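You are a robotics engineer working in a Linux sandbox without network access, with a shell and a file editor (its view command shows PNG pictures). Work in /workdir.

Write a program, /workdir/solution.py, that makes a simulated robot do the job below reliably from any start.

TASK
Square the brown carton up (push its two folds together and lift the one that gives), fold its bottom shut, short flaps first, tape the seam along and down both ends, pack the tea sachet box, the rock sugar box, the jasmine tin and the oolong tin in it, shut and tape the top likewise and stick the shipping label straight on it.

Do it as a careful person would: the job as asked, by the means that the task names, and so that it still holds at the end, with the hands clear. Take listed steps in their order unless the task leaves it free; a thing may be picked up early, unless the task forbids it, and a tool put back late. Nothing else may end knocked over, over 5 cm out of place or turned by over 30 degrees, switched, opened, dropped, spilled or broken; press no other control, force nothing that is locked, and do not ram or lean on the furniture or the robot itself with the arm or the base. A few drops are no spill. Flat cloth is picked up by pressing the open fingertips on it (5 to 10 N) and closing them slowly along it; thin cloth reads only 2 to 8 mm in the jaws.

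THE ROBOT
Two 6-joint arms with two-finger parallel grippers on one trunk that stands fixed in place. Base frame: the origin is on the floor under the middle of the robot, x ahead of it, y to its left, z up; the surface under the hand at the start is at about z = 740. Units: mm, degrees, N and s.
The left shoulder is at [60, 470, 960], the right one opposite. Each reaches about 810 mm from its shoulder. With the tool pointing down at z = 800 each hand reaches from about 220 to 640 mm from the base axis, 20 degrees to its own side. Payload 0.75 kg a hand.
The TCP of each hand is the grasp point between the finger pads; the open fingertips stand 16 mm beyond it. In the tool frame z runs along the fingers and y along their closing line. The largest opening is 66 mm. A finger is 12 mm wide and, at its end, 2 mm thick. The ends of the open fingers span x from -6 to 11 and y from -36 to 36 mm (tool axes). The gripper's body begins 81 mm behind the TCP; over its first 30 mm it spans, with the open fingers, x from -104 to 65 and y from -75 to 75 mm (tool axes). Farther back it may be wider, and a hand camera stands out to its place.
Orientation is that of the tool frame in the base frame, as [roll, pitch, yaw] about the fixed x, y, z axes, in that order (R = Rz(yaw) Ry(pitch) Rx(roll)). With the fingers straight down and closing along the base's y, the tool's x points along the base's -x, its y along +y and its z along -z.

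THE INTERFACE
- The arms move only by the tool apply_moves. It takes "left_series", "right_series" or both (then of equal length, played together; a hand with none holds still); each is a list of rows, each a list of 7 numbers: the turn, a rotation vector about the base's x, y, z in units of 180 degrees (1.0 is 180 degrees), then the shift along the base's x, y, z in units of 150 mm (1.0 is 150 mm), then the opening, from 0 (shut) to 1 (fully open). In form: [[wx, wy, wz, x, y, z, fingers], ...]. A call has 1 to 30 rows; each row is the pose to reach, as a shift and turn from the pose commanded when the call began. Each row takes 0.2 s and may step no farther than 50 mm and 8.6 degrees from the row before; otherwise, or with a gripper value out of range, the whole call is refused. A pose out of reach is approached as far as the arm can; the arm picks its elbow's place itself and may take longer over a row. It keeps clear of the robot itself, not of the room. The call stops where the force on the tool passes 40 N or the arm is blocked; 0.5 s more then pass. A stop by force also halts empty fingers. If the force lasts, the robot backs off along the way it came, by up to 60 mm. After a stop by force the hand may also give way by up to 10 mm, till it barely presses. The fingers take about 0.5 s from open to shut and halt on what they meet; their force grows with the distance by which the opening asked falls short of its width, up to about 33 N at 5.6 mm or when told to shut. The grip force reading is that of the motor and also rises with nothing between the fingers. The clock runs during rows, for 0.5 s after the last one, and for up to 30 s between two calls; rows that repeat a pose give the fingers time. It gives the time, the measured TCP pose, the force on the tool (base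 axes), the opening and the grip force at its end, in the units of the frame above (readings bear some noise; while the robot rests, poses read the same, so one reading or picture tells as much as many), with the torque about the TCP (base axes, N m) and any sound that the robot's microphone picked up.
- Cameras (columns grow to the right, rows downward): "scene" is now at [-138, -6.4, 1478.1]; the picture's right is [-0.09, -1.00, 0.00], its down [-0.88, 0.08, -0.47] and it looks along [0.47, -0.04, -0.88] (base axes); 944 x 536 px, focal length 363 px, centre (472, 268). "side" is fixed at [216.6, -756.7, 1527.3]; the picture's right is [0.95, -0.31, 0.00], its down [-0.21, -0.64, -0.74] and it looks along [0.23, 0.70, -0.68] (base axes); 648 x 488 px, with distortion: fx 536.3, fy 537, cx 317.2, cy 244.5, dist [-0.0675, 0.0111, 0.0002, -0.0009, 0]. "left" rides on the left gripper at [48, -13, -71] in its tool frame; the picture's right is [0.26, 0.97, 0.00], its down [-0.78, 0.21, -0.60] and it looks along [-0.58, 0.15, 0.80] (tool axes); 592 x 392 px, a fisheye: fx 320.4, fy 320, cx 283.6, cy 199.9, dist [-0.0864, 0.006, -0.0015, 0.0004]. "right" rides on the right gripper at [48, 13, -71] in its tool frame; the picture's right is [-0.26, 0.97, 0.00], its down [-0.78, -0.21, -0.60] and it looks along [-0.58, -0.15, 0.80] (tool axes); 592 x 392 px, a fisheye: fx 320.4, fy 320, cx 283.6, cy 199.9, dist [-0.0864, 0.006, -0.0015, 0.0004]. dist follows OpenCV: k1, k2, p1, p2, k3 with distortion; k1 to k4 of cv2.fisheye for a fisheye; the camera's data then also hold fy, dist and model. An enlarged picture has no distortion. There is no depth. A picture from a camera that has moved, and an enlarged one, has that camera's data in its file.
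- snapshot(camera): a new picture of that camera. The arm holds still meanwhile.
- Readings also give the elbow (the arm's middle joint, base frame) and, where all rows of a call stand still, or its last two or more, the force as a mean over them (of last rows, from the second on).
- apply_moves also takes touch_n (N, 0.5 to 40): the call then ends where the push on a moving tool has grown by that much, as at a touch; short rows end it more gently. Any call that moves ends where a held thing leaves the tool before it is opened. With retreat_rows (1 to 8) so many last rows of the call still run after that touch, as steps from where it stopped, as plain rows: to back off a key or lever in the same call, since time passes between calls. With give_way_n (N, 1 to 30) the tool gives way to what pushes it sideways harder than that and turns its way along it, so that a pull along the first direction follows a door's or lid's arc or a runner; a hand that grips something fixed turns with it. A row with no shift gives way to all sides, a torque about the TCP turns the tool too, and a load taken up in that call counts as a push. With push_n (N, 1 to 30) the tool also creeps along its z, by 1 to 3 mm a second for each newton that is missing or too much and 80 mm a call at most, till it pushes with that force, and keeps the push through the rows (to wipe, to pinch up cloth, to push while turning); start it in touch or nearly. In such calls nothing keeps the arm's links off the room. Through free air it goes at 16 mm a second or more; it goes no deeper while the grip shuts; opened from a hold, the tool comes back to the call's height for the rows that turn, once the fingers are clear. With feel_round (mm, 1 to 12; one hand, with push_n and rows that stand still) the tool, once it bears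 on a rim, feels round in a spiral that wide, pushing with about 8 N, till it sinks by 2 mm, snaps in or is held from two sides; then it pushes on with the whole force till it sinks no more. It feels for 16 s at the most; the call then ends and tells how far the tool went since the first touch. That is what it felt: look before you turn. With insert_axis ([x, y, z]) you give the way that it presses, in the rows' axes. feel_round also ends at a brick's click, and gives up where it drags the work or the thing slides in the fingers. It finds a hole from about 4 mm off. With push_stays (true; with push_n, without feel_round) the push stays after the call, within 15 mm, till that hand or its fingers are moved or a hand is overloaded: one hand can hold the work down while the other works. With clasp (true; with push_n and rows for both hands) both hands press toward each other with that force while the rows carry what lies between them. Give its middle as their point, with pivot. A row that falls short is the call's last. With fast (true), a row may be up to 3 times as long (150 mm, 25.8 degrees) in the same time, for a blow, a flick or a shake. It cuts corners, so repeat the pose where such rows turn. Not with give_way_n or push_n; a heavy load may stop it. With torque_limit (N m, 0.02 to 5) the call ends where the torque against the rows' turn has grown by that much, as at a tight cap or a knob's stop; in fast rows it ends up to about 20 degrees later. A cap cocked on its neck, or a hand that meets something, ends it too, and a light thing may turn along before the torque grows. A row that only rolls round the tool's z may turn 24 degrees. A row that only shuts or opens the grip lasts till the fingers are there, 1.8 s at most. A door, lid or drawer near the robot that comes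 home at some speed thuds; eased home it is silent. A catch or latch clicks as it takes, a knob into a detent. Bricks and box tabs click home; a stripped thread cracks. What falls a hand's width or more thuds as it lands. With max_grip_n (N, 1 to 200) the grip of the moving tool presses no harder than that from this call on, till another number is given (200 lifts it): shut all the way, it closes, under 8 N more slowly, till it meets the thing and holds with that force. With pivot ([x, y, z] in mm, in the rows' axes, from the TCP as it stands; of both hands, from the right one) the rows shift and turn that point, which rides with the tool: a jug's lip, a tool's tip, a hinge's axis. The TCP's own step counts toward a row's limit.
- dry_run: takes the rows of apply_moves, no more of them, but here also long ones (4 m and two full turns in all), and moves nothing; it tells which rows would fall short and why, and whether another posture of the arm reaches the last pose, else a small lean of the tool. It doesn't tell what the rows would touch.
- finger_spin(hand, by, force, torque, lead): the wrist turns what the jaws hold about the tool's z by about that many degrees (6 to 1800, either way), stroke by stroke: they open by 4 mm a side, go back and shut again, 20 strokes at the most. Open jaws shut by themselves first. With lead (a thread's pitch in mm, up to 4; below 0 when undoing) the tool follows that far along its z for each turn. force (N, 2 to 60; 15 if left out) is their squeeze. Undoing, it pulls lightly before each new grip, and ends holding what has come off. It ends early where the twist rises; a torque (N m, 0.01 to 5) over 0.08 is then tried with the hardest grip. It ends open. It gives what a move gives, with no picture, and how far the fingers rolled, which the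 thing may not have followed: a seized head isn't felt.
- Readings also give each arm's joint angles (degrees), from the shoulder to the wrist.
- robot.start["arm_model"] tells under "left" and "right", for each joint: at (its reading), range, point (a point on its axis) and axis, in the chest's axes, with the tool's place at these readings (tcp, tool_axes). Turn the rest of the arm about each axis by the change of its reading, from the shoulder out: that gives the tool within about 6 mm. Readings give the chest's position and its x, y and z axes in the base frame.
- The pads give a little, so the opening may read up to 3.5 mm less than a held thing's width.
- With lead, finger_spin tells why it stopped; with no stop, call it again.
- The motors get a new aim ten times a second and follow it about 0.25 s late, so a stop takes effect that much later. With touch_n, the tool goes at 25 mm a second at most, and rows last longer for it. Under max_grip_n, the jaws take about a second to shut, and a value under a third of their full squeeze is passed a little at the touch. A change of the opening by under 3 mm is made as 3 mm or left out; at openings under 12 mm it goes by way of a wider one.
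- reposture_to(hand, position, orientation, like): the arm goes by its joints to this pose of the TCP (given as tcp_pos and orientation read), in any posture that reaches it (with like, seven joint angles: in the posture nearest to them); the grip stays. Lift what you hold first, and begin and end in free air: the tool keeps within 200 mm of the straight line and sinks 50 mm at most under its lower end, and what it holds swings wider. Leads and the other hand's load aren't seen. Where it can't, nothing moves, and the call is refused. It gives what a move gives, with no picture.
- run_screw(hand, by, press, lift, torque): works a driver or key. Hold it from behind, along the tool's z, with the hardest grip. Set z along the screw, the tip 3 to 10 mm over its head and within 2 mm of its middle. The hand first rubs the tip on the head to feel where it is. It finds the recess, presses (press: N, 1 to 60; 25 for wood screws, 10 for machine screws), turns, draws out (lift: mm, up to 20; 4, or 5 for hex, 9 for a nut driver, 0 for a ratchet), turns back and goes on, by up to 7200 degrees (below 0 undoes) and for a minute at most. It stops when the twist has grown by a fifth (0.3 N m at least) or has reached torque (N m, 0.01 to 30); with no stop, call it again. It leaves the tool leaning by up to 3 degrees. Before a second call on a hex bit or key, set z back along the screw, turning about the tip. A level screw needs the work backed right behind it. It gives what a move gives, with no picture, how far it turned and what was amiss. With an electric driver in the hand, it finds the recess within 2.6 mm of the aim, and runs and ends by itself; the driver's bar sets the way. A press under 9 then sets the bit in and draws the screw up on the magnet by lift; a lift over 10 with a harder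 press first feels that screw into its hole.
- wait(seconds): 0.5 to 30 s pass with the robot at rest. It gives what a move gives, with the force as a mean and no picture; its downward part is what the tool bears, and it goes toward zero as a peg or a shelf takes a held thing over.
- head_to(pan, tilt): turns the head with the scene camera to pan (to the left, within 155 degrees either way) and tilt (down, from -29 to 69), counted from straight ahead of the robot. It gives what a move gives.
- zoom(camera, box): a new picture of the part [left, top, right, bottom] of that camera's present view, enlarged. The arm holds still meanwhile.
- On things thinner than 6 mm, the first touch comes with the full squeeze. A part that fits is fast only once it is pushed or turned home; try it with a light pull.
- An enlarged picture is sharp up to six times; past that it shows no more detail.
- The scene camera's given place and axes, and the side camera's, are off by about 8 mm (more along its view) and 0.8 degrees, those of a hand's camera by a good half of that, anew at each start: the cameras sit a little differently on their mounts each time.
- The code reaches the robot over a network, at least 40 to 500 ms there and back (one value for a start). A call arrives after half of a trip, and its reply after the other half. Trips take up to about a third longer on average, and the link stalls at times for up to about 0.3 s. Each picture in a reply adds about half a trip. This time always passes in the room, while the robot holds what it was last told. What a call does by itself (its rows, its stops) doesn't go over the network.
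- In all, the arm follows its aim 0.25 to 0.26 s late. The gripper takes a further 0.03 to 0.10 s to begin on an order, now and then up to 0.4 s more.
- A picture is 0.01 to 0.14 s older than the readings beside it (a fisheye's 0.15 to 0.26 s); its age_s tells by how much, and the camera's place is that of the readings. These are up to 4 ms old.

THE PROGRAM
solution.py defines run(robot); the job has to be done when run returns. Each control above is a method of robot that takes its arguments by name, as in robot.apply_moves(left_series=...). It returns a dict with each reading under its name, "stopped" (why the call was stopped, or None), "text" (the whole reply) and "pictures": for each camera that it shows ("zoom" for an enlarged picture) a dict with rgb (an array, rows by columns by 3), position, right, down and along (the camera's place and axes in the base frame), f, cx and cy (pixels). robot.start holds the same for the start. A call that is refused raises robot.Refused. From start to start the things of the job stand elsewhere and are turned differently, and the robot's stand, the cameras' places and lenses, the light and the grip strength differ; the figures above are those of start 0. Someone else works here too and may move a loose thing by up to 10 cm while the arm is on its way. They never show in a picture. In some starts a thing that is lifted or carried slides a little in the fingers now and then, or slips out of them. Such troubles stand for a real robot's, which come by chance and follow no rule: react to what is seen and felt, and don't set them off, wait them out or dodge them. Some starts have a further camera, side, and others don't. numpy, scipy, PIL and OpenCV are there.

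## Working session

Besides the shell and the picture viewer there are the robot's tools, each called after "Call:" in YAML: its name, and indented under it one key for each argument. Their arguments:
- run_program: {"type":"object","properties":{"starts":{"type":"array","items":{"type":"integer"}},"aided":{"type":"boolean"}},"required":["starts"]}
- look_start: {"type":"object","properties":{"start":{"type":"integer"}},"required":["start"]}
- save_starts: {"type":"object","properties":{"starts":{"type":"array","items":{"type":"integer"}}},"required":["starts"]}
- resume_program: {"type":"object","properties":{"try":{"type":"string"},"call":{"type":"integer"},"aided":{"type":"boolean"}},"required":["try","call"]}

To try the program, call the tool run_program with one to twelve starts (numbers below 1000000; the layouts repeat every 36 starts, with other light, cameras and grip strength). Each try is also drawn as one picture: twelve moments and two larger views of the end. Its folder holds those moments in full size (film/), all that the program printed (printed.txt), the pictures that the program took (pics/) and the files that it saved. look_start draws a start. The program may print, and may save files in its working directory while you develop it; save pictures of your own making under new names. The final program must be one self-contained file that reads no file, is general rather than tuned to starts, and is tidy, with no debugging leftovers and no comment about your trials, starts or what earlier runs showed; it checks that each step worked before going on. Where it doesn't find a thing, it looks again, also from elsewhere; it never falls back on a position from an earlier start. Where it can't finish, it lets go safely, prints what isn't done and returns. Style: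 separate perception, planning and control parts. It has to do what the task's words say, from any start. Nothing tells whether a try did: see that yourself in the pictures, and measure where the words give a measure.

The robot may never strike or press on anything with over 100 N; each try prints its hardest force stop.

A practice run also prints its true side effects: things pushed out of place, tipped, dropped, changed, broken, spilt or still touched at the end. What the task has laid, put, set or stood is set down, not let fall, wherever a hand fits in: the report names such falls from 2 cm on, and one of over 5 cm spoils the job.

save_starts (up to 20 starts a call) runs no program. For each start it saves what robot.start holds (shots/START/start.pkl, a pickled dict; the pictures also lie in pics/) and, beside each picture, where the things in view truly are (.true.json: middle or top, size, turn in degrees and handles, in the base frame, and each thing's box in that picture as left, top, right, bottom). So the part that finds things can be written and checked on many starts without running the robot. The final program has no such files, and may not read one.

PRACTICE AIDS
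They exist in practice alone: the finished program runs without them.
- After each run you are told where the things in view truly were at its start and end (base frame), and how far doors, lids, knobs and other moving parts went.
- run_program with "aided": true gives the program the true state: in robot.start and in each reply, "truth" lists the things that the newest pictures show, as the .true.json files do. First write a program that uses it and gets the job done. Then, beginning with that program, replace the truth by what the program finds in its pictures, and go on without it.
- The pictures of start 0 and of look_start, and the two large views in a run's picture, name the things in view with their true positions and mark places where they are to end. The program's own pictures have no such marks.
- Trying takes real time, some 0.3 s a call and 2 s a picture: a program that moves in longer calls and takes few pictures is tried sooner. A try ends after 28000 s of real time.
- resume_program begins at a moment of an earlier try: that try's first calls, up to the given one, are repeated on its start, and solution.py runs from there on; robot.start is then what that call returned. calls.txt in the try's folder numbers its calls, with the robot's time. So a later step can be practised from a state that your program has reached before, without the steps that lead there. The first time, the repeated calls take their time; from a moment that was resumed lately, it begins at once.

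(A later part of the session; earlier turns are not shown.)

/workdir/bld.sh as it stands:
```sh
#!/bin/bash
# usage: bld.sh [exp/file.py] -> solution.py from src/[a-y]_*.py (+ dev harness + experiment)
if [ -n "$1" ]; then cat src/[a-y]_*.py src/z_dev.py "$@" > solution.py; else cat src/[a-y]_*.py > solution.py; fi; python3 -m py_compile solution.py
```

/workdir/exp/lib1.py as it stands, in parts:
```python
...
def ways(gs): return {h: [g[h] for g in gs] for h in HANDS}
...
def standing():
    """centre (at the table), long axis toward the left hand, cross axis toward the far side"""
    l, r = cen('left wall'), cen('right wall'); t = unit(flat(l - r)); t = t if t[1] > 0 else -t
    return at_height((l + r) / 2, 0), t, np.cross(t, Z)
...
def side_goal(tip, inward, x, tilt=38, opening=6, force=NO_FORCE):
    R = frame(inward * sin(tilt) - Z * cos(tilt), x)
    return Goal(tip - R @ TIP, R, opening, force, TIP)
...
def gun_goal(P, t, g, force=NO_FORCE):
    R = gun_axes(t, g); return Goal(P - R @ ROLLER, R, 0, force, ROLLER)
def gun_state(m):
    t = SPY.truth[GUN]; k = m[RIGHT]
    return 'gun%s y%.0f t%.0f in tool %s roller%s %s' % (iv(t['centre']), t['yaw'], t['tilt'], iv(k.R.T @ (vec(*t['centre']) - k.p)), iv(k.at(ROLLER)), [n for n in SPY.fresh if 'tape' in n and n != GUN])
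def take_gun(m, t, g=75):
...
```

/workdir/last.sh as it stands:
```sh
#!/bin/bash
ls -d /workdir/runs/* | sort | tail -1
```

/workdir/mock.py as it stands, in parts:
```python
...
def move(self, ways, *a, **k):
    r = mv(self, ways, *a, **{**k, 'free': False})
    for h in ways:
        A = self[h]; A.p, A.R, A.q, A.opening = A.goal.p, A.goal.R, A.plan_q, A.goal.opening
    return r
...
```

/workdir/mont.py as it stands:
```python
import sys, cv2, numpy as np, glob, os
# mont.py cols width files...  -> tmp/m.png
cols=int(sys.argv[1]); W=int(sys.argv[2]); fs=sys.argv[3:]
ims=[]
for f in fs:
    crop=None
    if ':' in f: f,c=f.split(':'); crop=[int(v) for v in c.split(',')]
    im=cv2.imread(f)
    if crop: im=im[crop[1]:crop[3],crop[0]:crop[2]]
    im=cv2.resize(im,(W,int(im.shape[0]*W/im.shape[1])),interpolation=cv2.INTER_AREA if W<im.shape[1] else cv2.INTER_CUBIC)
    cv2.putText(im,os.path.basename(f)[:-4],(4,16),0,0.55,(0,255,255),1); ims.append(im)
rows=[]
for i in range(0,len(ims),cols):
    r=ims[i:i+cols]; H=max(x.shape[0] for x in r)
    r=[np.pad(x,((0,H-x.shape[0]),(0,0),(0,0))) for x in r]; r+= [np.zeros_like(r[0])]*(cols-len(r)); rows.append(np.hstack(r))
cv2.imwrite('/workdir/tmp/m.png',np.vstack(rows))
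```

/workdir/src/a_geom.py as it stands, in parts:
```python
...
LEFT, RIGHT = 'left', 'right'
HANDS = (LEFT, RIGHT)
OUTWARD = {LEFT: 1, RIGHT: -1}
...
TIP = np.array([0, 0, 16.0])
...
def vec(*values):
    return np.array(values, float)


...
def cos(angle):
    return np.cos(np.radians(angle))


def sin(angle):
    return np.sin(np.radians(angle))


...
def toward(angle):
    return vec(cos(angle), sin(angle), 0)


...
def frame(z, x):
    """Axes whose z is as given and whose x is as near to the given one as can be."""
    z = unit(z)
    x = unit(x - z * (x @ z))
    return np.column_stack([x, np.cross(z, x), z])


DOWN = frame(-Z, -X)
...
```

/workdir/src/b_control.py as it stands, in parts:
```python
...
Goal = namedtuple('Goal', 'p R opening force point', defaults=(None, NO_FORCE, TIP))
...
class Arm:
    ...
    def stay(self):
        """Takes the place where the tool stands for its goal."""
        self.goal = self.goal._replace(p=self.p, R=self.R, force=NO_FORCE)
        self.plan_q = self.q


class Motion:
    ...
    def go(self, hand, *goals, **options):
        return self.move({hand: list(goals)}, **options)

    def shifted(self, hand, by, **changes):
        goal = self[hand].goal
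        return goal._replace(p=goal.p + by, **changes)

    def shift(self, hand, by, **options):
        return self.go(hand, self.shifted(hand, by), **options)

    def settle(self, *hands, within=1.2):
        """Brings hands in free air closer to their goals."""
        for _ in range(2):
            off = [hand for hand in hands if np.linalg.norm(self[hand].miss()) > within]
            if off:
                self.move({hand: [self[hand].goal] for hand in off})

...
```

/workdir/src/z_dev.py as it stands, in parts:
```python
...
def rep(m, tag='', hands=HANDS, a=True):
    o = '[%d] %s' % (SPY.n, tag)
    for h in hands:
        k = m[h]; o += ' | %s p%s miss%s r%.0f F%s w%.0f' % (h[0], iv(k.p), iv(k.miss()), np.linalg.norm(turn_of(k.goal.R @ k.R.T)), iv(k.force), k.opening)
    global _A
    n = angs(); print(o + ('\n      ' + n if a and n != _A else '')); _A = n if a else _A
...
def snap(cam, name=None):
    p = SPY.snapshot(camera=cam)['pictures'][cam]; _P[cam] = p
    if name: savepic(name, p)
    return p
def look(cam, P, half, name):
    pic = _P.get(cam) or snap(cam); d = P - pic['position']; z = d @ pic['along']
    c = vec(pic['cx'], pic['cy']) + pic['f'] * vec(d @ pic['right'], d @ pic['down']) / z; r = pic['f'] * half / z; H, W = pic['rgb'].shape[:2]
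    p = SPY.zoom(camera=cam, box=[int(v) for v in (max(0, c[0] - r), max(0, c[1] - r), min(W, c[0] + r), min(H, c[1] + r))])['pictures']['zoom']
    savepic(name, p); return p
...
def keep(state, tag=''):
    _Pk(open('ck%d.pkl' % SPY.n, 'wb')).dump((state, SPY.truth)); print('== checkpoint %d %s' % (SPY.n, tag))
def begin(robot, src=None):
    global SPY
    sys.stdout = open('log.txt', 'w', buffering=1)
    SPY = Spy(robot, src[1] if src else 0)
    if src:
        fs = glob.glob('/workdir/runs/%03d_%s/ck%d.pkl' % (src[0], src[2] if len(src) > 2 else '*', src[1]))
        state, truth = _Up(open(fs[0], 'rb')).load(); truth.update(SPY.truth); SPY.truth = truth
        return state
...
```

Call:
resume_program:
  try: "050_start31"
  call: 150
  aided: true

```text
start 31: the program ran to its end; ended at 335 s after 19 calls; force stops 1, the hardest at 40 N; side effects: parcel back bottom is still touched; parcel gun is still touched; parcel front bottom is still touched; picture: runs/051_start31/film.png
truly, at the start (base frame, mm): brown carton middle [386.0, -51.0, 742.0], turned -97.0 degrees; tea sachet box middle [402.0, 186.0, 761.0], turned 145.0 degrees; brown carton inside top [342.0, -46.0, 818.0], turned -97.0 degrees; rock sugar box middle [474.0, 331.0, 758.0], turned 97.0 degrees; jasmine tin middle [388.0, 337.0, 761.0], turned 116.0 degrees; oolong tin middle [539.0, 159.0, 761.0], turned 124.0 degrees; shipping label middle [653.0, -323.0, 815.0], turned -103.0 degrees; brown carton back bottom flap middle [280.0, -189.0, 751.0], turned to 0.0 degrees (shut 90.0, open 0.0); brown carton back wall middle [368.0, -200.0, 751.0], turned to 178.0 degrees (shut 90.0, open 0.0); brown carton front bottom flap middle [298.0, -40.0, 742.0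], turned to 0.0 degrees (shut 90.0, open 0.0); brown carton left bottom flap middle [306.0, -6.0, 748.0], turned to 0.0 degrees (shut 90.0, open 0.0); brown carton left wall middle [390.0, -16.0, 748.0], turned to 2.0 degrees (shut 90.0, open 0.0); brown carton back top flap middle [456.0, -211.0, 751.0], turned to 0.0 degrees (shut 90.0, open 0.0); brown carton front top flap middle [474.0, -62.0, 742.0], turned to 0.0 degrees (shut 90.0, open 0.0); brown carton left top flap middle [475.0, -26.0, 748.0], turned to 0.0 degrees (shut 90.0, open 0.0); red tape gun middle [429.0, -392.0, 769.0], turned -9.0 degrees
truly, at the end (base frame, mm): brown carton middle [314.0, -58.0, 866.0], turned -25.0 degrees; tea sachet box middle [402.0, 186.0, 761.0], turned 145.0 degrees; brown carton inside top [347.0, 11.0, 911.0], turned -25.0 degrees; rock sugar box middle [474.0, 331.0, 758.0], turned 97.0 degrees; jasmine tin middle [388.0, 337.0, 761.0], turned 116.0 degrees; oolong tin middle [539.0, 159.0, 761.0], turned 124.0 degrees; shipping label middle [653.0, -323.0, 815.0], turned -103.0 degrees; brown carton left bottom flap middle [278.0, 45.0, 910.0], turned to 94.3 degrees (shut 90.0, open 0.0); brown carton back bottom flap middle [357.0, 49.0, 917.0], turned to 90.0 degrees (shut 90.0, open 0.0); red tape gun middle [609.0, -111.0, 920.0], turned 156.0 degrees; brown carton left wall middle [243.0, 60.0, 866.0], turned to 92.2 degrees (shut 90.0, open 0.0); brown carton front bottom flap middle [330.0, -25.0, 926.0], turned to 76.1 degrees (shut 90.0, open 0.0); brown carton back wall middle [374.0, 83.0, 866.0], turned to 87.8 degrees (shut 90.0, open 0.0); brown carton right bottom flap middle [410.0, -20.0, 913.0], turned to 89.7 degrees (shut 90.0, open 0.0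); brown carton left top flap middle [243.0, 60.0, 781.0], turned to 0.0 degrees (shut 90.0, open 0.0); brown carton back top flap middle [374.0, 83.0, 778.0], turned to 1.0 degrees (shut 90.0, open 0.0)
truly, parts that move: brown carton back bottom flap turns from 90 (shut) to 0 (open) degrees: 0 at the start, -1.1 to 90.8 on the way, 90 at the end; brown carton back wall turns from 90 (shut) to 0 (open) degrees: 178 at the start, 87.5 to 178 on the way, 87.8 at the end; brown carton front bottom flap turns from 90 (shut) to 0 (open) degrees: 0 at the start, -1.4 to 90.3 on the way, 76.1 at the end; brown carton left bottom flap turns from 90 (shut) to 0 (open) degrees: 0 at the start, 0 to 145.1 on the way, 94.3 at the end; brown carton left wall turns from 90 (shut) to 0 (open) degrees: 2 at the start, 2 to 92.4 on the way, 92.2 at the end; brown carton back top flap turns from 90 (shut) to 0 (open) degrees: 0 at the start, -2.2 to 2 on the way, 1 at the end; brown carton front top flap turns from 90 (shut) to 0 (open) degrees: 0 at the start, 0 to 8.3 on the way, 8.3 at the end; brown carton left top flap turns from 90 (shut) to 0 (open) degrees: 0 at the start, 0 to 0 on the way, 0 at the end
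```

```bash
cd /workdir && R=$(./last.sh) && cat $R/log.txt && python3 mont.py 2 600 $R/a0.png $R/a1.png $R/a2.png $R/a3.png
```

```text
[151] slid | l p(315,71,937) miss(-9,2,-5) r2 F(11,-8,13) w5 | r p(378,-58,929) miss(12,-7,2) r1 F(-5,5,10) w4
      BBF:90 BTF:-1 BW:88 FBF:90 FTF:8 LBF:94 LW:92 RBF:91 RW:92 (313,-61,866) y-25 t90
[152] astride | l p(281,55,941) miss(1,-1,-8) r2 F(0,-0,31) w40 | r p(384,-63,929) miss(7,-2,3) r1 F(-3,4,8) w4
      BBF:90 BW:88 FBF:90 LBF:94 LTF:0 LW:92 RBF:91 RTF:0 RW:92 (314,-58,866) y-25 t90
[154] right off | l p(281,55,941) miss(1,-2,-8) r2 F(-2,2,38) w40 | r p(391,-195,1041) miss(-1,0,1) r0 F(3,3,1) w5
      BBF:90 BTF:2 BW:88 FBF:78 LBF:94 LTF:0 LW:92 RBF:91 RW:92 (314,-57,866) y-25 t90
[156]  | l p(281,55,941) miss(1,-2,-7) r2 F(-3,3,39) w40 | r p(330,-300,1050) miss(-0,-0,-0) r0 F(-2,-1,-2) w50
[160] gun shut | r p(383,-420,766) miss(-0,0,1) r0 F(1,-0,3) w22
   !! [163] stops so far: 1, the hardest at 40 N
   !! [163] STOP stopped in row 2 (left hand): the force on the tool passed its limit at 40 N (the readings are from after the stop); the commanded pose is now the mea
[163] gun up | r p(479,-500,992) miss(0,0,0) r0 F(0,-1,-3) w22
gun(499,-503,940) y-19 t88 in tool (-56,8,1) roller(489,-505,802) []
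[167] at wall | l p(282,54,943) miss(1,-1,-9) r2 F(-0,2,4) w40 | r p(636,-121,974) miss(0,1,-1) r1 F(-5,-1,-3) w22
      BBF:90 BTF:1 BW:88 FBF:76 LBF:94 LTF:0 LW:92 RBF:90 (314,-58,866) y-25 t90
gun(609,-111,920) y156 t88 in tool (-59,18,-2) roller(494,-58,864) []
== checkpoint 169 
```

View /workdir/tmp/m.png

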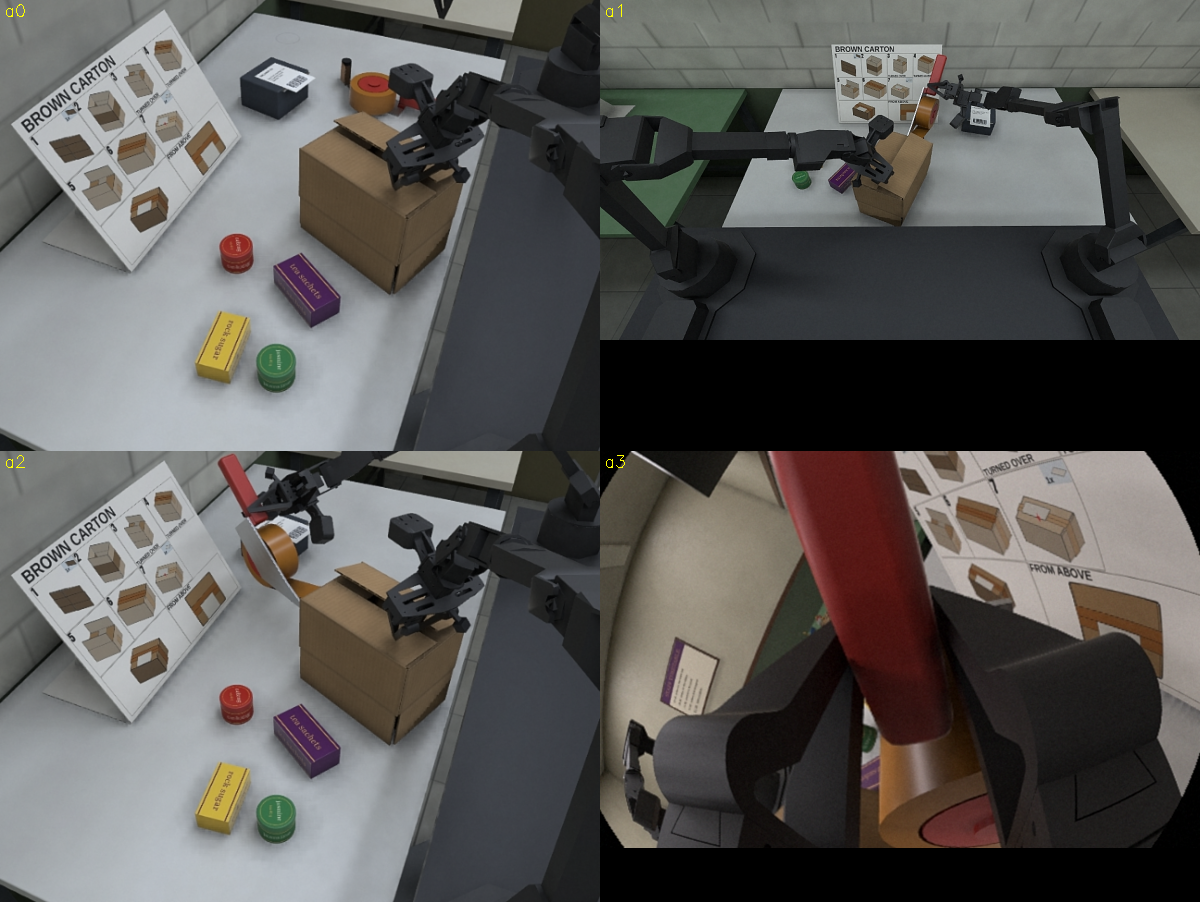

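```bash
cd /workdir && grep -h "commanded pose" runs/0*/log.txt runs/0*/printed.txt | cut -c1-420 | sort | uniq -c | sort -rn | head -4; sed -i 's/l\[:230\]/l[:400]/' src/z_dev.py
cat > exp/f9.py <<'EOF'
def run(robot):
    m = begin(robot, (51, 169)); snap('scene')
    c, t, n = standing(); H = 919
    k = m[LEFT]; k.stay(); k.sent = k.p, k.R
    def A(z, o, F, lean=25):
        R = frame(-(Z * cos(lean) + t * sin(lean)), t)
        return Goal(c + t * 80 - n * 4 + Z * (H + z) - R @ TIP, R, o, -Z * F)
    m.go(LEFT, m.shifted(LEFT, Z * 60), A(60, 64, 0), step=12); rep(m, 'lifted', [LEFT])
    m.go(LEFT, A(5, 64, 10), A(0, 50, 16), step=8, free=False); rep(m, 'astride', [LEFT]); snap('scene'); print(gun_state(m))
    keep(m)
    c, t, n = standing()
    def P(s, z): return c + t * s + Z * (H + z)
    def S(tag): rep(m, tag, [RIGHT]); print('     ', gun_state(m))
    for s in (-150, -140, -132, -126, -120):
        m.go(RIGHT, gun_goal(P(s, -55), t, 135), step=4, free=False); S(s)
    look('side', P(-113, -20), 110, 'a0')
    for z in (-40, -20, 0):
        m.go(RIGHT, gun_goal(P(-122, z), t, 135), step=5, free=False); S(z)
    m.go(RIGHT, gun_goal(P(-120, 12), t, 120), gun_goal(P(-108, 14), t, 105), step=5, turn=3, free=False); S('corner')
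    for s in (-90, -60, -30):
        m.go(RIGHT, gun_goal(P(s, 8), t, 100), step=6, free=False); S(s)
    look('scene', P(-80, 0), 130, 'a1'); look('side', P(-80, 0), 130, 'a2'); keep(m)
EOF
./bld.sh exp/lib1.py exp/f9.py && python3 mock.py 31 | tail -1
```

```text
      1 [9] 735 t=14.0 | l p[379.1 187.5 760.6] lag[0. 0. 0.] r[0. 0. 0.] F[-2.1  4.9 10.5] w66.0 | r p[ 378.2 -241.1  755.5] lag[0. 0. 0.] r[0. 0. 0.] F[-3.8 -5.1  9.7] w0.0 STOP stopped in row 3 (left hand): the force on the tool passed its limit at 46 N (the readings are from after the stop); the commanded pose is now the measured one
      1 [8] 740 t=12.7 | l p[379.  187.9 760.5] lag[0. 0. 0.] r[0. 0. 0.] F[-1.3  3.3  7.6] w66.0 | r p[ 377.6 -241.4  755.5] lag[0. 0. 0.] r[0. 0. 0.] F[-3.9 -5.2 10.9] w0.0 STOP stopped in row 2 (left hand): the force on the tool passed its limit at 46 N (the readings are from after the stop); the commanded pose is now the measured one
      1 [5] touch t=11.2 | r p[ 379.1 -256.5  764.7] lag[0. 0. 0.] r[0. 0. 0.] F[-0.3 -0.9  4.3] w0.0 STOP stopped in row 3 (right hand): the force on the tool changed by as much as was asked; the commanded pose now lies on the row's line, as far along as the tool got
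      1 [4] touch t=8.0 | l p[377.1 195.8 754.7] lag[0. 0. 0.] r[0. 0. 0.] F[ 0.7 -0.8  5. ] w0.0 STOP stopped in row 3 (left hand): the force on the tool changed by as much as was asked; the commanded pose now lies on the row's line, as far along as the tool got
mock ok: calls 17 rows 84
```

Call:
resume_program:
  try: "051_start31"
  call: 169
  aided: true

```text
start 31: the program ran to its end; ended at 364 s after 21 calls; force stops 2, the hardest at 45 N; side effects: parcel left is still touched; parcel back bottom is still touched; parcel gun is still touched; picture: runs/052_start31/film.png
truly, at the start (base frame, mm): brown carton middle [386.0, -51.0, 742.0], turned -97.0 degrees; tea sachet box middle [402.0, 186.0, 761.0], turned 145.0 degrees; brown carton inside top [342.0, -46.0, 818.0], turned -97.0 degrees; rock sugar box middle [474.0, 331.0, 758.0], turned 97.0 degrees; jasmine tin middle [388.0, 337.0, 761.0], turned 116.0 degrees; oolong tin middle [539.0, 159.0, 761.0], turned 124.0 degrees; shipping label middle [653.0, -323.0, 815.0], turned -103.0 degrees; brown carton back bottom flap middle [280.0, -189.0, 751.0], turned to 0.0 degrees (shut 90.0, open 0.0); brown carton back wall middle [368.0, -200.0, 751.0], turned to 178.0 degrees (shut 90.0, open 0.0); brown carton front bottom flap middle [298.0, -40.0, 742.0], turned to 0.0 degrees (shut 90.0, open 0.0); brown carton left bottom flap middle [306.0, -6.0, 748.0], turned to 0.0 degrees (shut 90.0, open 0.0); brown carton left wall middle [390.0, -16.0, 748.0], turned to 2.0 degrees (shut 90.0, open 0.0); brown carton back top flap middle [456.0, -211.0, 751.0], turned to 0.0 degrees (shut 90.0, open 0.0); brown carton front top flap middle [474.0, -62.0, 742.0], turned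 to 0.0 degrees (shut 90.0, open 0.0); brown carton left top flap middle [475.0, -26.0, 748.0], turned to 0.0 degrees (shut 90.0, open 0.0); red tape gun middle [429.0, -392.0, 769.0], turned -9.0 degrees
truly, at the end (base frame, mm): brown carton middle [282.0, -69.0, 867.0], turned -15.0 degrees; tea sachet box middle [402.0, 186.0, 761.0], turned 145.0 degrees; brown carton inside top [302.0, 5.0, 911.0], turned -15.0 degrees; rock sugar box middle [474.0, 331.0, 758.0], turned 97.0 degrees; jasmine tin middle [388.0, 337.0, 761.0], turned 116.0 degrees; oolong tin middle [539.0, 159.0, 761.0], turned 124.0 degrees; shipping label middle [653.0, -323.0, 815.0], turned -103.0 degrees; brown carton back bottom flap middle [320.0, 48.0, 940.0], turned to 53.4 degrees (shut 90.0, open 0.0); brown carton left bottom flap middle [233.0, 22.0, 911.0], turned to 94.1 degrees (shut 90.0, open 0.0); red tape gun middle [453.0, -41.0, 1048.0], turned -25.0 degrees; brown carton back wall middle [328.0, 78.0, 867.0], turned to 92.2 degrees (shut 90.0, open 0.0); brown carton front bottom flap middle [290.0, -40.0, 941.0], turned to 52.3 degrees (shut 90.0, open 0.0); brown carton left wall middle [197.0, 34.0, 866.0], turned to 87.8 degrees (shut 90.0, open 0.0); brown carton right bottom flap middle [376.0, -13.0, 914.0], turned to 88.7 degrees (shut 90.0, open 0.0); brown carton back top flap middle [328.0, 79.0, 778.0], turned to -1.1 degrees (shut 90.0, open 0.0); brown carton left top flap middle [197.0, 34.0, 781.0], turned to 0.0 degrees (shut 90.0, open 0.0)
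truly, parts that move: brown carton back bottom flap turns from 90 (shut) to 0 (open) degrees: 0 at the start, 0 to 90.8 on the way, 53.4 at the end; brown carton back wall turns from 90 (shut) to 0 (open) degrees: 178 at the start, 87.5 to 178 on the way, 92.2 at the end; brown carton front bottom flap turns from 90 (shut) to 0 (open) degrees: 0 at the start, 0 to 90.3 on the way, 52.3 at the end; brown carton left bottom flap turns from 90 (shut) to 0 (open) degrees: 0 at the start, 0 to 108 on the way, 94.1 at the end; brown carton left wall turns from 90 (shut) to 0 (open) degrees: 2 at the start, 2 to 92.4 on the way, 87.8 at the end; brown carton back top flap turns from 90 (shut) to 0 (open) degrees: 0 at the start, -2.2 to 2 on the way, -1.1 at the end; brown carton front top flap turns from 90 (shut) to 0 (open) degrees: 0 at the start, 0 to 8.3 on the way, 6.2 at the end; brown carton left top flap turns from 90 (shut) to 0 (open) degrees: 0 at the start, 0 to 0 on the way, 0 at the end
```

```bash
cd /workdir && R=$(./last.sh) && cat $R/log.txt && python3 mont.py 3 450 $R/a0.png $R/a1.png $R/a2.png
```

```text
   !! [171] stops so far: 1, the hardest at 40 N
[171] lifted | l p(266,44,1003) miss(-2,2,-10) r2 F(-1,4,-0) w64
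      BBF:54 BW:91 FBF:52 LBF:94 LTF:0 LW:89 RBF:88 RW:89 (312,-66,866) y-20 t90
   !! [172] stops so far: 2, the hardest at 45 N
   !! [172] STOP stopped in row 9 (left hand): the force on the tool passed its limit at 45 N (the readings are from after the stop); the commanded pose is now the mea
[172] astride | l p(261,48,941) miss(0,0,0) r0 F(0,3,3) w59
      BBF:59 BTF:-2 BW:91 FBF:52 LBF:94 LTF:0 LW:89 RBF:88 (310,-78,866) y-17 t90
gun(610,-111,920) y156 t88 in tool (-59,18,-2) roller(496,-58,863) []
== checkpoint 173 
[174] -150 | r p(628,-82,970) miss(3,-1,4) r2 F(-6,-3,-2) w22
      BBF:56 BTF:-2 BW:91 FBF:52 LBF:94 LTF:0 LW:89 RBF:88 (310,-78,866) y-17 t90
      gun(602,-76,915) y166 t87 in tool (-58,19,0) roller(479,-46,858) []
[175] -140 | r p(619,-80,967) miss(2,-1,7) r1 F(7,3,-6) w22
      gun(592,-74,913) y166 t87 in tool (-58,18,-0) roller(468,-43,857) []
[176] -132 | r p(612,-79,968) miss(1,-0,6) r1 F(8,3,-6) w22
      gun(585,-72,914) y166 t88 in tool (-58,18,-0) roller(462,-41,857) []
[177] -126 | r p(609,-81,969) miss(-2,4,4) r1 F(9,2,-6) w22
      BBF:56 BTF:-2 BW:91 FBF:52 LBF:94 LTF:0 LW:89 RBF:88 (309,-79,866) y-17 t90
      gun(583,-74,915) y166 t88 in tool (-58,18,0) roller(460,-43,857) []
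[178] -120 | r p(600,-74,967) miss(1,-1,6) r1 F(7,2,-7) w22
      BBF:54 BTF:-1 BW:93 FBF:52 LBF:94 LTF:0 LW:87 RBF:89 (296,-76,866) y-17 t90
      gun(574,-68,913) y166 t88 in tool (-58,18,0) roller(451,-37,856) []
[181] -40 | r p(602,-74,981) miss(2,-2,8) r1 F(0,1,-7) w22
      BBF:54 BTF:-1 BW:93 FBF:52 LBF:94 LTF:0 LW:87 RBF:89 (295,-75,866) y-17 t90
      gun(575,-68,926) y166 t87 in tool (-59,19,-1) roller(452,-36,870) []
[182] -20 | r p(602,-74,1001) miss(2,-2,7) r1 F(0,0,-7) w22
      gun(575,-68,947) y166 t88 in tool (-58,18,0) roller(452,-37,890) []
[183] 0 | r p(603,-74,1022) miss(1,-2,7) r1 F(-0,-1,-7) w22
      gun(577,-68,968) y166 t88 in tool (-57,19,0) roller(453,-37,911) []
[185] corner | r p(518,-51,1100) miss(-1,-1,6) r1 F(5,3,-4) w22
      BBF:54 BTF:-1 BW:93 FBF:52 LBF:94 LTF:0 LW:87 RBF:89 (291,-74,866) y-17 t90
      gun(517,-53,1043) y171 t88 in tool (-55,14,-2) roller(441,-33,927) []
[186] -90 | r p(489,-44,1101) miss(-4,1,5) r2 F(7,2,-5) w22
      BBF:53 BTF:-1 BW:93 FBF:52 LBF:94 LTF:0 LW:87 RBF:89 (282,-70,866) y-15 t90
      gun(492,-48,1045) y-178 t88 in tool (-55,12,-2) roller(429,-33,921) []
   !! [187] heard: rip
[187] -60 | r p(465,-40,1103) miss(-9,5,4) r4 F(10,2,-4) w23
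      BBF:53 BTF:-1 BW:92 FBF:52 LBF:94 LTF:0 LW:88 RBF:89 (282,-69,866) y-15 t90
      gun(474,-45,1047) y-102 t88 in tool (-54,16,-1) roller(411,-29,920) []
[188] -30 | r p(438,-33,1103) miss(-11,7,4) r5 F(10,2,-4) w25
      gun(453,-41,1048) y-25 t89 in tool (-53,22,-1) roller(387,-24,920) []
== checkpoint 190 
```

View /workdir/tmp/m.png

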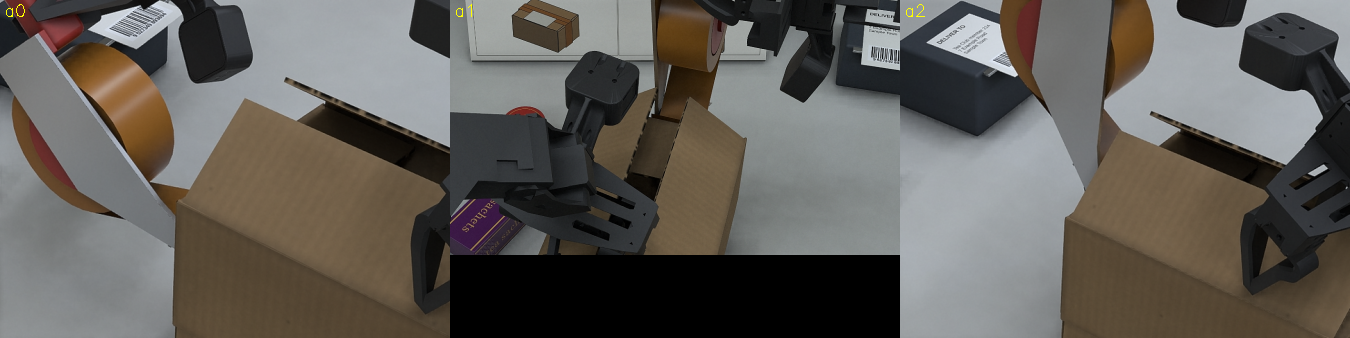

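View /workdir/runs/052_start31/film.png

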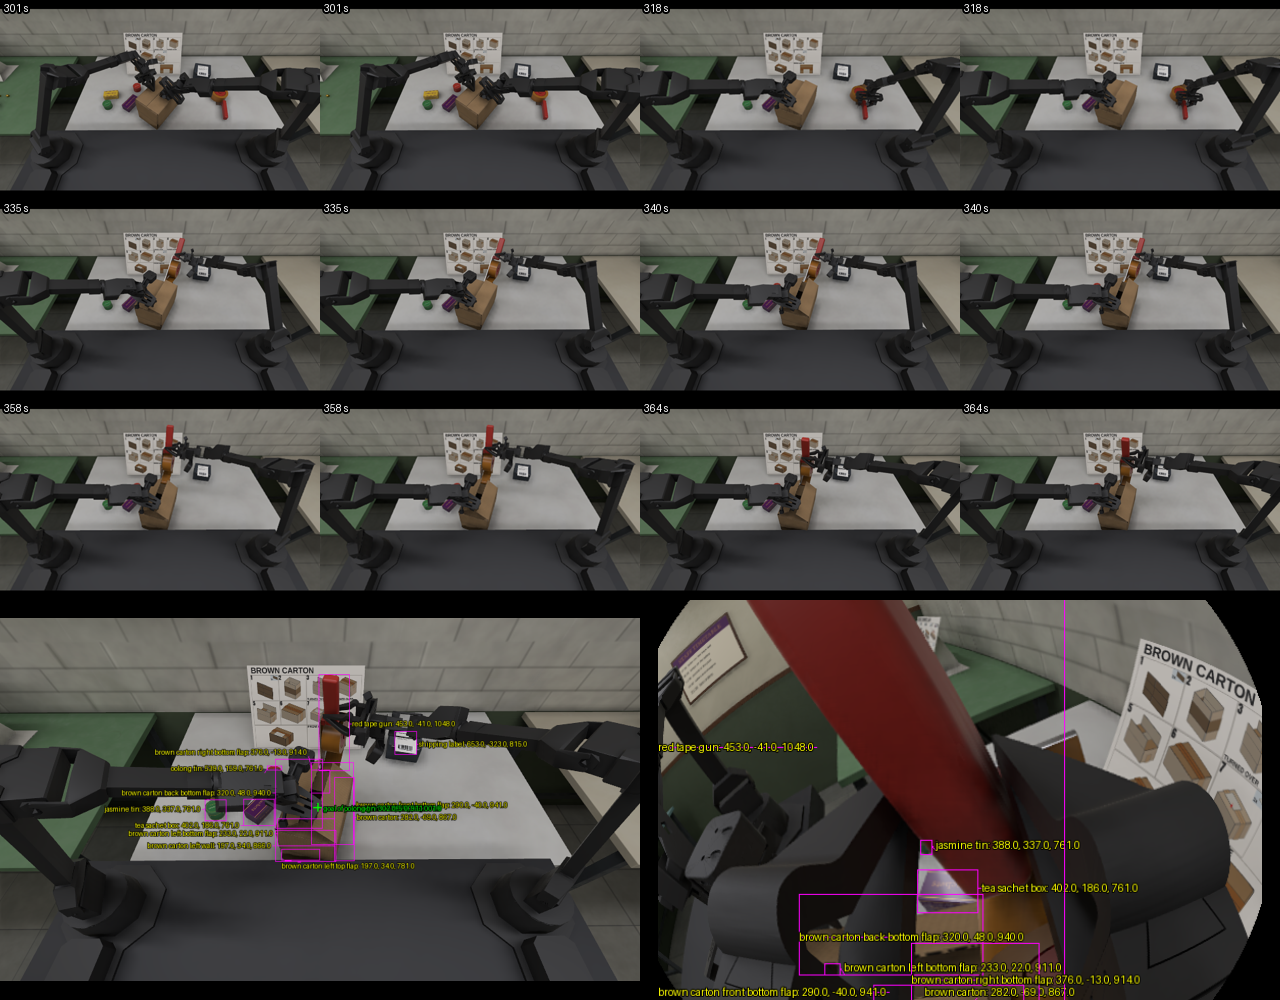

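```bash
cd /workdir && cat > exp/f10.py <<'EOF'
def run(robot):
    m = begin(robot, (52, 190)); snap('scene')
    c, t, n = standing(); H = 919
    def P(s, z): return c + t * s + Z * (H + z)
    def S(tag): rep(m, tag, [RIGHT]); print('     ', gun_state(m))
    m.go(RIGHT, gun_goal(P(-140, 10), t, 100), step=6, free=False); S('back')
    m.go(RIGHT, gun_goal(P(-190, 30), t, 80), step=6, free=False); S('back')
    look('side', P(-160, 10), 110, 'a0'); look('scene', P(-160, 10), 110, 'a1')
    m.go(RIGHT, gun_goal(P(-190, 100), t, 80), step=6, free=False); S('back')
    look('side', P(-160, 50), 110, 'a2'); look('scene', P(-160, 50), 110, 'a3')
EOF
./bld.sh exp/lib1.py exp/f10.py && python3 mock.py 31 | tail -1
```

```text
mock ok: calls 4 rows 34
```

Call:
resume_program:
  try: "052_start31"
  call: 190
  aided: true

```text
start 31: the program ran to its end; ended at 373 s after 9 calls; force stops 1, the hardest at 45 N; side effects: parcel left is still touched; parcel back bottom is still touched; parcel gun is still touched; picture: runs/053_start31/film.png
truly, at the start (base frame, mm): brown carton middle [386.0, -51.0, 742.0], turned -97.0 degrees; tea sachet box middle [402.0, 186.0, 761.0], turned 145.0 degrees; brown carton inside top [342.0, -46.0, 818.0], turned -97.0 degrees; rock sugar box middle [474.0, 331.0, 758.0], turned 97.0 degrees; jasmine tin middle [388.0, 337.0, 761.0], turned 116.0 degrees; oolong tin middle [539.0, 159.0, 761.0], turned 124.0 degrees; shipping label middle [653.0, -323.0, 815.0], turned -103.0 degrees; brown carton back bottom flap middle [280.0, -189.0, 751.0], turned to 0.0 degrees (shut 90.0, open 0.0); brown carton back wall middle [368.0, -200.0, 751.0], turned to 178.0 degrees (shut 90.0, open 0.0); brown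 carton front bottom flap middle [298.0, -40.0, 742.0], turned to 0.0 degrees (shut 90.0, open 0.0); brown carton left bottom flap middle [306.0, -6.0, 748.0], turned to 0.0 degrees (shut 90.0, open 0.0); brown carton left wall middle [390.0, -16.0, 748.0], turned to 2.0 degrees (shut 90.0, open 0.0); brown carton back top flap middle [456.0, -211.0, 751.0], turned to 0.0 degrees (shut 90.0, open 0.0); brown carton front top flap middle [474.0, -62.0, 742.0], turned to 0.0 degrees (shut 90.0, open 0.0); brown carton left top flap middle [475.0, -26.0, 748.0], turned to 0.0 degrees (shut 90.0, open 0.0); red tape gun middle [429.0, -392.0, 769.0], turned -9.0 degrees
truly, at the end (base frame, mm): brown carton middle [283.0, -69.0, 866.0], turned -15.0 degrees; tea sachet box middle [402.0, 186.0, 761.0], turned 145.0 degrees; rock sugar box middle [474.0, 331.0, 758.0], turned 97.0 degrees; jasmine tin middle [388.0, 337.0, 761.0], turned 116.0 degrees; oolong tin middle [539.0, 159.0, 761.0], turned 124.0 degrees; shipping label middle [653.0, -323.0, 815.0], turned -103.0 degrees; brown carton back bottom flap middle [320.0, 48.0, 940.0], turned to 53.4 degrees (shut 90.0, open 0.0); brown carton left bottom flap middle [234.0, 22.0, 910.0], turned to 94.1 degrees (shut 90.0, open 0.0); red tape gun middle [512.0, -47.0, 1152.0], turned -14.0 degrees; brown carton back wall middle [328.0, 78.0, 866.0], turned to 92.2 degrees (shut 90.0, open 0.0); brown carton front bottom flap middle [291.0, -40.0, 940.0], turned to 52.3 degrees (shut 90.0, open 0.0); brown carton left wall middle [197.0, 33.0, 866.0], turned to 87.8 degrees (shut 90.0, open 0.0); brown carton right bottom flap middle [377.0, -13.0, 914.0], turned to 88.7 degrees (shut 90.0, open 0.0); brown carton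 back top flap middle [328.0, 79.0, 778.0], turned to -1.0 degrees (shut 90.0, open 0.0); brown carton left top flap middle [197.0, 33.0, 781.0], turned to 0.0 degrees (shut 90.0, open 0.0); brown carton right wall middle [413.0, -24.0, 866.0], turned to 87.8 degrees (shut 90.0, open 0.0)
truly, parts that move: brown carton back bottom flap turns from 90 (shut) to 0 (open) degrees: 0 at the start, 0 to 90 on the way, 53.4 at the end; brown carton back wall turns from 90 (shut) to 0 (open) degrees: 178 at the start, 87.8 to 178 on the way, 92.2 at the end; brown carton front bottom flap turns from 90 (shut) to 0 (open) degrees: 0 at the start, 0 to 76.1 on the way, 52.3 at the end; brown carton left bottom flap turns from 90 (shut) to 0 (open) degrees: 0 at the start, 0 to 94.3 on the way, 94.1 at the end; brown carton left wall turns from 90 (shut) to 0 (open) degrees: 2 at the start, 2 to 92.2 on the way, 87.8 at the end; brown carton back top flap turns from 90 (shut) to 0 (open) degrees: 0 at the start, -2 to 1 on the way, -1 at the end; brown carton front top flap turns from 90 (shut) to 0 (open) degrees: 0 at the start, 0 to 0 on the way, 0 at the end; brown carton left top flap turns from 90 (shut) to 0 (open) degrees: 0 at the start, 0 to 0 on the way, 0 at the end
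```

```bash
cd /workdir && R=$(./last.sh) && cat $R/log.txt && python3 mont.py 2 600 $R/a0.png $R/a1.png $R/a2.png $R/a3.png
```

```text
   !! [192] stops so far: 2, the hardest at 45 N
[192] back | r p(502,-46,1105) miss(1,-1,3) r1 F(-4,-1,-4) w22
      BBF:53 BTF:-1 BW:92 FBF:52 LBF:94 LTF:0 LW:88 RBF:89 RW:88 (283,-69,866) y-15 t90
      gun(505,-49,1044) y165 t90 in tool (-60,14,-0) roller(438,-35,926) []
[193] back | r p(489,-41,1134) miss(-0,-2,6) r1 F(1,-0,-6) w22
      gun(509,-48,1080) y-16 t90 in tool (-57,12,0) roller(486,-47,944) []
   !! [197] heard: snap
[197] back | r p(490,-40,1203) miss(-1,-3,6) r1 F(1,0,-6) w22
      gun(512,-47,1151) y-14 t90 in tool (-56,14,0) roller(488,-46,1013) []
```

View /workdir/tmp/m.png

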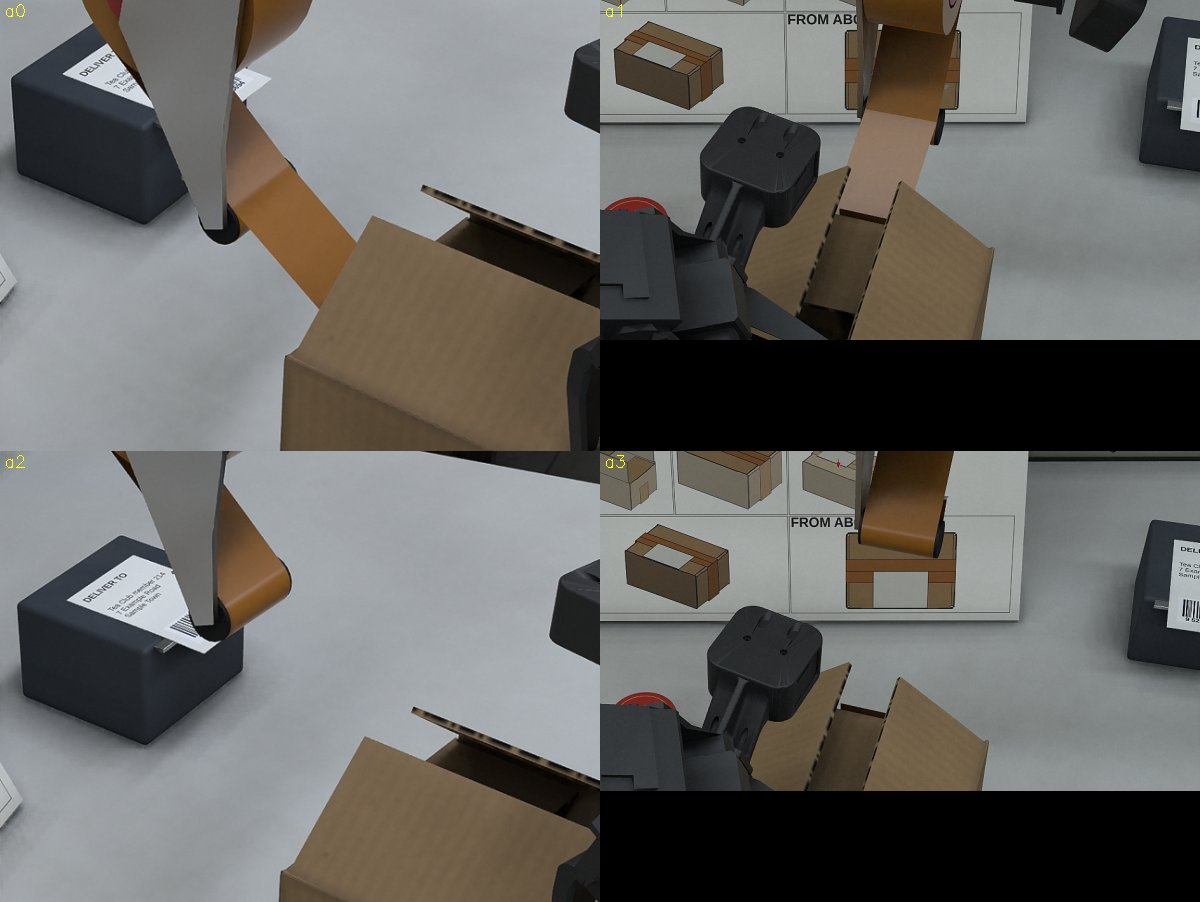

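```bash
cd /workdir
cat > exp/f11.py <<'EOF'
def run(robot):
    m = begin(robot, (50, 150))
    c, t, n = vec(352, 1, 0), toward(143), toward(53); H = 917
    def G(th, r=58, tilt=38, off=0): return {h: side_goal(c + n * OUTWARD[h] * (77 - r * sin(th) + off * cos(th)) + Z * (H + r * cos(th) + off * sin(th)), -n * OUTWARD[h], t, tilt) for h in HANDS}
    m.move(ways([G(75, off=4), G(60, off=4), G(45, off=8), G(45, off=40)]), step=10)
    m.go(RIGHT, m.shifted(RIGHT, Z * 60 - Y * 130), Goal(vec(330, -300, 1050), DOWN, 50)); m.shift(LEFT, n * 60 + Z * 40); snap('scene', 'a0'); rep(m, 'off')
    c, t, n = standing(); H = 919
    def A(z, o, F, lean=15):
        R = frame(-(Z * cos(lean) + t * sin(lean)), t)
        return Goal(c + t * 75 + Z * (H + z) - R @ TIP, R, o, -Z * F)
    m.go(LEFT, A(90, 66, 0), A(55, 66, 0)); m.settle(LEFT); snap('left', 'a1'); rep(m, 'over', [LEFT])
    take_gun(m, t); snap('scene'); print(gun_state(m))
    P = c - t * (113.5 + 12 + 40) + Z * (H - 55)
    m.go(RIGHT, gun_goal(P - t * 30 + Z * 80, t, 100)); m.go(RIGHT, gun_goal(P + Z * 70, t, 100)); m.settle(RIGHT); snap('left', 'a2'); snap('scene', 'a3'); rep(m, 'at wall'); print(gun_state(m)); keep(m)
EOF
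./bld.sh exp/lib1.py exp/f11.py && python3 mock.py 31 | tail -1
```

```text
mock ok: calls 17 rows 108
```

Call:
resume_program:
  try: "050_start31"
  call: 150
  aided: true

```text
start 31: the program ran to its end; ended at 339 s after 25 calls; force stops 0; side effects: parcel front bottom is still touched; parcel gun is still touched; picture: runs/054_start31/film.png
truly, at the start (base frame, mm): brown carton middle [386.0, -51.0, 742.0], turned -97.0 degrees; tea sachet box middle [402.0, 186.0, 761.0], turned 145.0 degrees; brown carton inside top [342.0, -46.0, 818.0], turned -97.0 degrees; rock sugar box middle [474.0, 331.0, 758.0], turned 97.0 degrees; jasmine tin middle [388.0, 337.0, 761.0], turned 116.0 degrees; oolong tin middle [539.0, 159.0, 761.0], turned 124.0 degrees; shipping label middle [653.0, -323.0, 815.0], turned -103.0 degrees; brown carton back bottom flap middle [280.0, -189.0, 751.0], turned to 0.0 degrees (shut 90.0, open 0.0); brown carton back wall middle [368.0, -200.0, 751.0], turned to 178.0 degrees (shut 90.0, open 0.0); brown carton front bottom flap middle [298.0, -40.0, 742.0], turned to 0.0 degrees (shut 90.0, open 0.0); brown carton left bottom flap middle [306.0, -6.0, 748.0], turned to 0.0 degrees (shut 90.0, open 0.0); brown carton left wall middle [390.0, -16.0, 748.0], turned to 2.0 degrees (shut 90.0, open 0.0); brown carton back top flap middle [456.0, -211.0, 751.0], turned to 0.0 degrees (shut 90.0, open 0.0); brown carton front top flap middle [474.0, -62.0, 742.0], turned to 0.0 degrees (shut 90.0, open 0.0); brown carton left top flap middle [475.0, -26.0, 748.0], turned to 0.0 degrees (shut 90.0, open 0.0); red tape gun middle [429.0, -392.0, 769.0], turned -9.0 degrees
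truly, at the end (base frame, mm): brown carton middle [302.0, -61.0, 866.0], turned -36.0 degrees; tea sachet box middle [402.0, 186.0, 761.0], turned 145.0 degrees; brown carton inside top [348.0, 1.0, 911.0], turned -36.0 degrees; rock sugar box middle [474.0, 331.0, 758.0], turned 97.0 degrees; jasmine tin middle [388.0, 337.0, 761.0], turned 116.0 degrees; oolong tin middle [539.0, 159.0, 761.0], turned 124.0 degrees; shipping label middle [653.0, -323.0, 815.0], turned -103.0 degrees; red tape gun middle [536.0, -140.0, 1056.0], turned 141.0 degrees; brown carton left bottom flap middle [289.0, 43.0, 910.0], turned to 94.3 degrees (shut 90.0, open 0.0); brown carton back bottom flap middle [380.0, 38.0, 943.0], turned to 47.1 degrees (shut 90.0, open 0.0); brown carton front bottom flap middle [318.0, -39.0, 944.0], turned to 44.5 degrees (shut 90.0, open 0.0); brown carton left wall middle [259.0, 67.0, 866.0], turned to 88.5 degrees (shut 90.0, open 0.0); brown carton back wall middle [396.0, 61.0, 866.0], turned to 91.5 degrees (shut 90.0, open 0.0); brown carton right bottom flap middle [409.0, -43.0, 915.0], turned to 88.0 degrees (shut 90.0, open 0.0); brown carton left top flap middle [259.0, 67.0, 781.0], turned to 0.0 degrees (shut 90.0, open 0.0); brown carton right wall middle [439.0, -66.0, 866.0], turned to 88.5 degrees (shut 90.0, open 0.0)
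truly, parts that move: brown carton back bottom flap turns from 90 (shut) to 0 (open) degrees: 0 at the start, 0 to 90.3 on the way, 47.1 at the end; brown carton back wall turns from 90 (shut) to 0 (open) degrees: 178 at the start, 91.1 to 178 on the way, 91.5 at the end; brown carton front bottom flap turns from 90 (shut) to 0 (open) degrees: 0 at the start, 0 to 90.3 on the way, 44.5 at the end; brown carton left bottom flap turns from 90 (shut) to 0 (open) degrees: 0 at the start, 0 to 94.3 on the way, 94.3 at the end; brown carton left wall turns from 90 (shut) to 0 (open) degrees: 2 at the start, 2 to 88.9 on the way, 88.5 at the end; brown carton back top flap turns from 90 (shut) to 0 (open) degrees: 0 at the start, -2.2 to 0 on the way, -0.9 at the end; brown carton front top flap turns from 90 (shut) to 0 (open) degrees: 0 at the start, 0 to 6.2 on the way, 4.8 at the end; brown carton left top flap turns from 90 (shut) to 0 (open) degrees: 0 at the start, 0 to 0 on the way, 0 at the end
```

```bash
cd /workdir && R=$(./last.sh) && cat $R/log.txt && python3 mont.py 2 600 $R/a0.png:322,120,622,320 $R/a1.png $R/a2.png $R/a3.png:322,120,622,320
```

```text
[154] off | l p(431,106,1040) miss(1,2,-1) r1 F(-6,4,-1) w6 | r p(331,-300,1052) miss(-1,-0,-2) r0 F(-2,-0,-1) w50
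      BBF:47 BTF:-1 BW:92 FBF:46 LBF:94 LTF:0 LW:88 RBF:88 (303,-59,866) y-37 t90
[158] over | l p(288,47,989) miss(1,2,0) r0 F(-0,3,-1) w66
      BBF:47 BTF:-1 BW:92 FBF:46 LBF:94 LTF:0 LW:88 RBF:88 RW:88 (302,-61,866) y-36 t90
[165] gun shut | r p(383,-420,767) miss(-1,-0,0) r0 F(4,-1,-0) w22
[168] gun up | r p(481,-500,1026) miss(-1,1,4) r1 F(0,0,-8) w22
gun(503,-502,977) y-13 t89 in tool (-53,9,3) roller(494,-506,836) []
[175] at wall | l p(288,45,993) miss(1,4,-4) r1 F(0,-0,0) w66 | r p(537,-136,1112) miss(-0,0,1) r0 F(1,2,-6) w22
      BBF:47 BW:92 FBF:44 LBF:94 LTF:0 LW:88 RBF:88 RW:88 (302,-61,866) y-36 t90
gun(536,-140,1056) y141 t90 in tool (-55,11,-3) roller(484,-99,933) []
== checkpoint 175 
```

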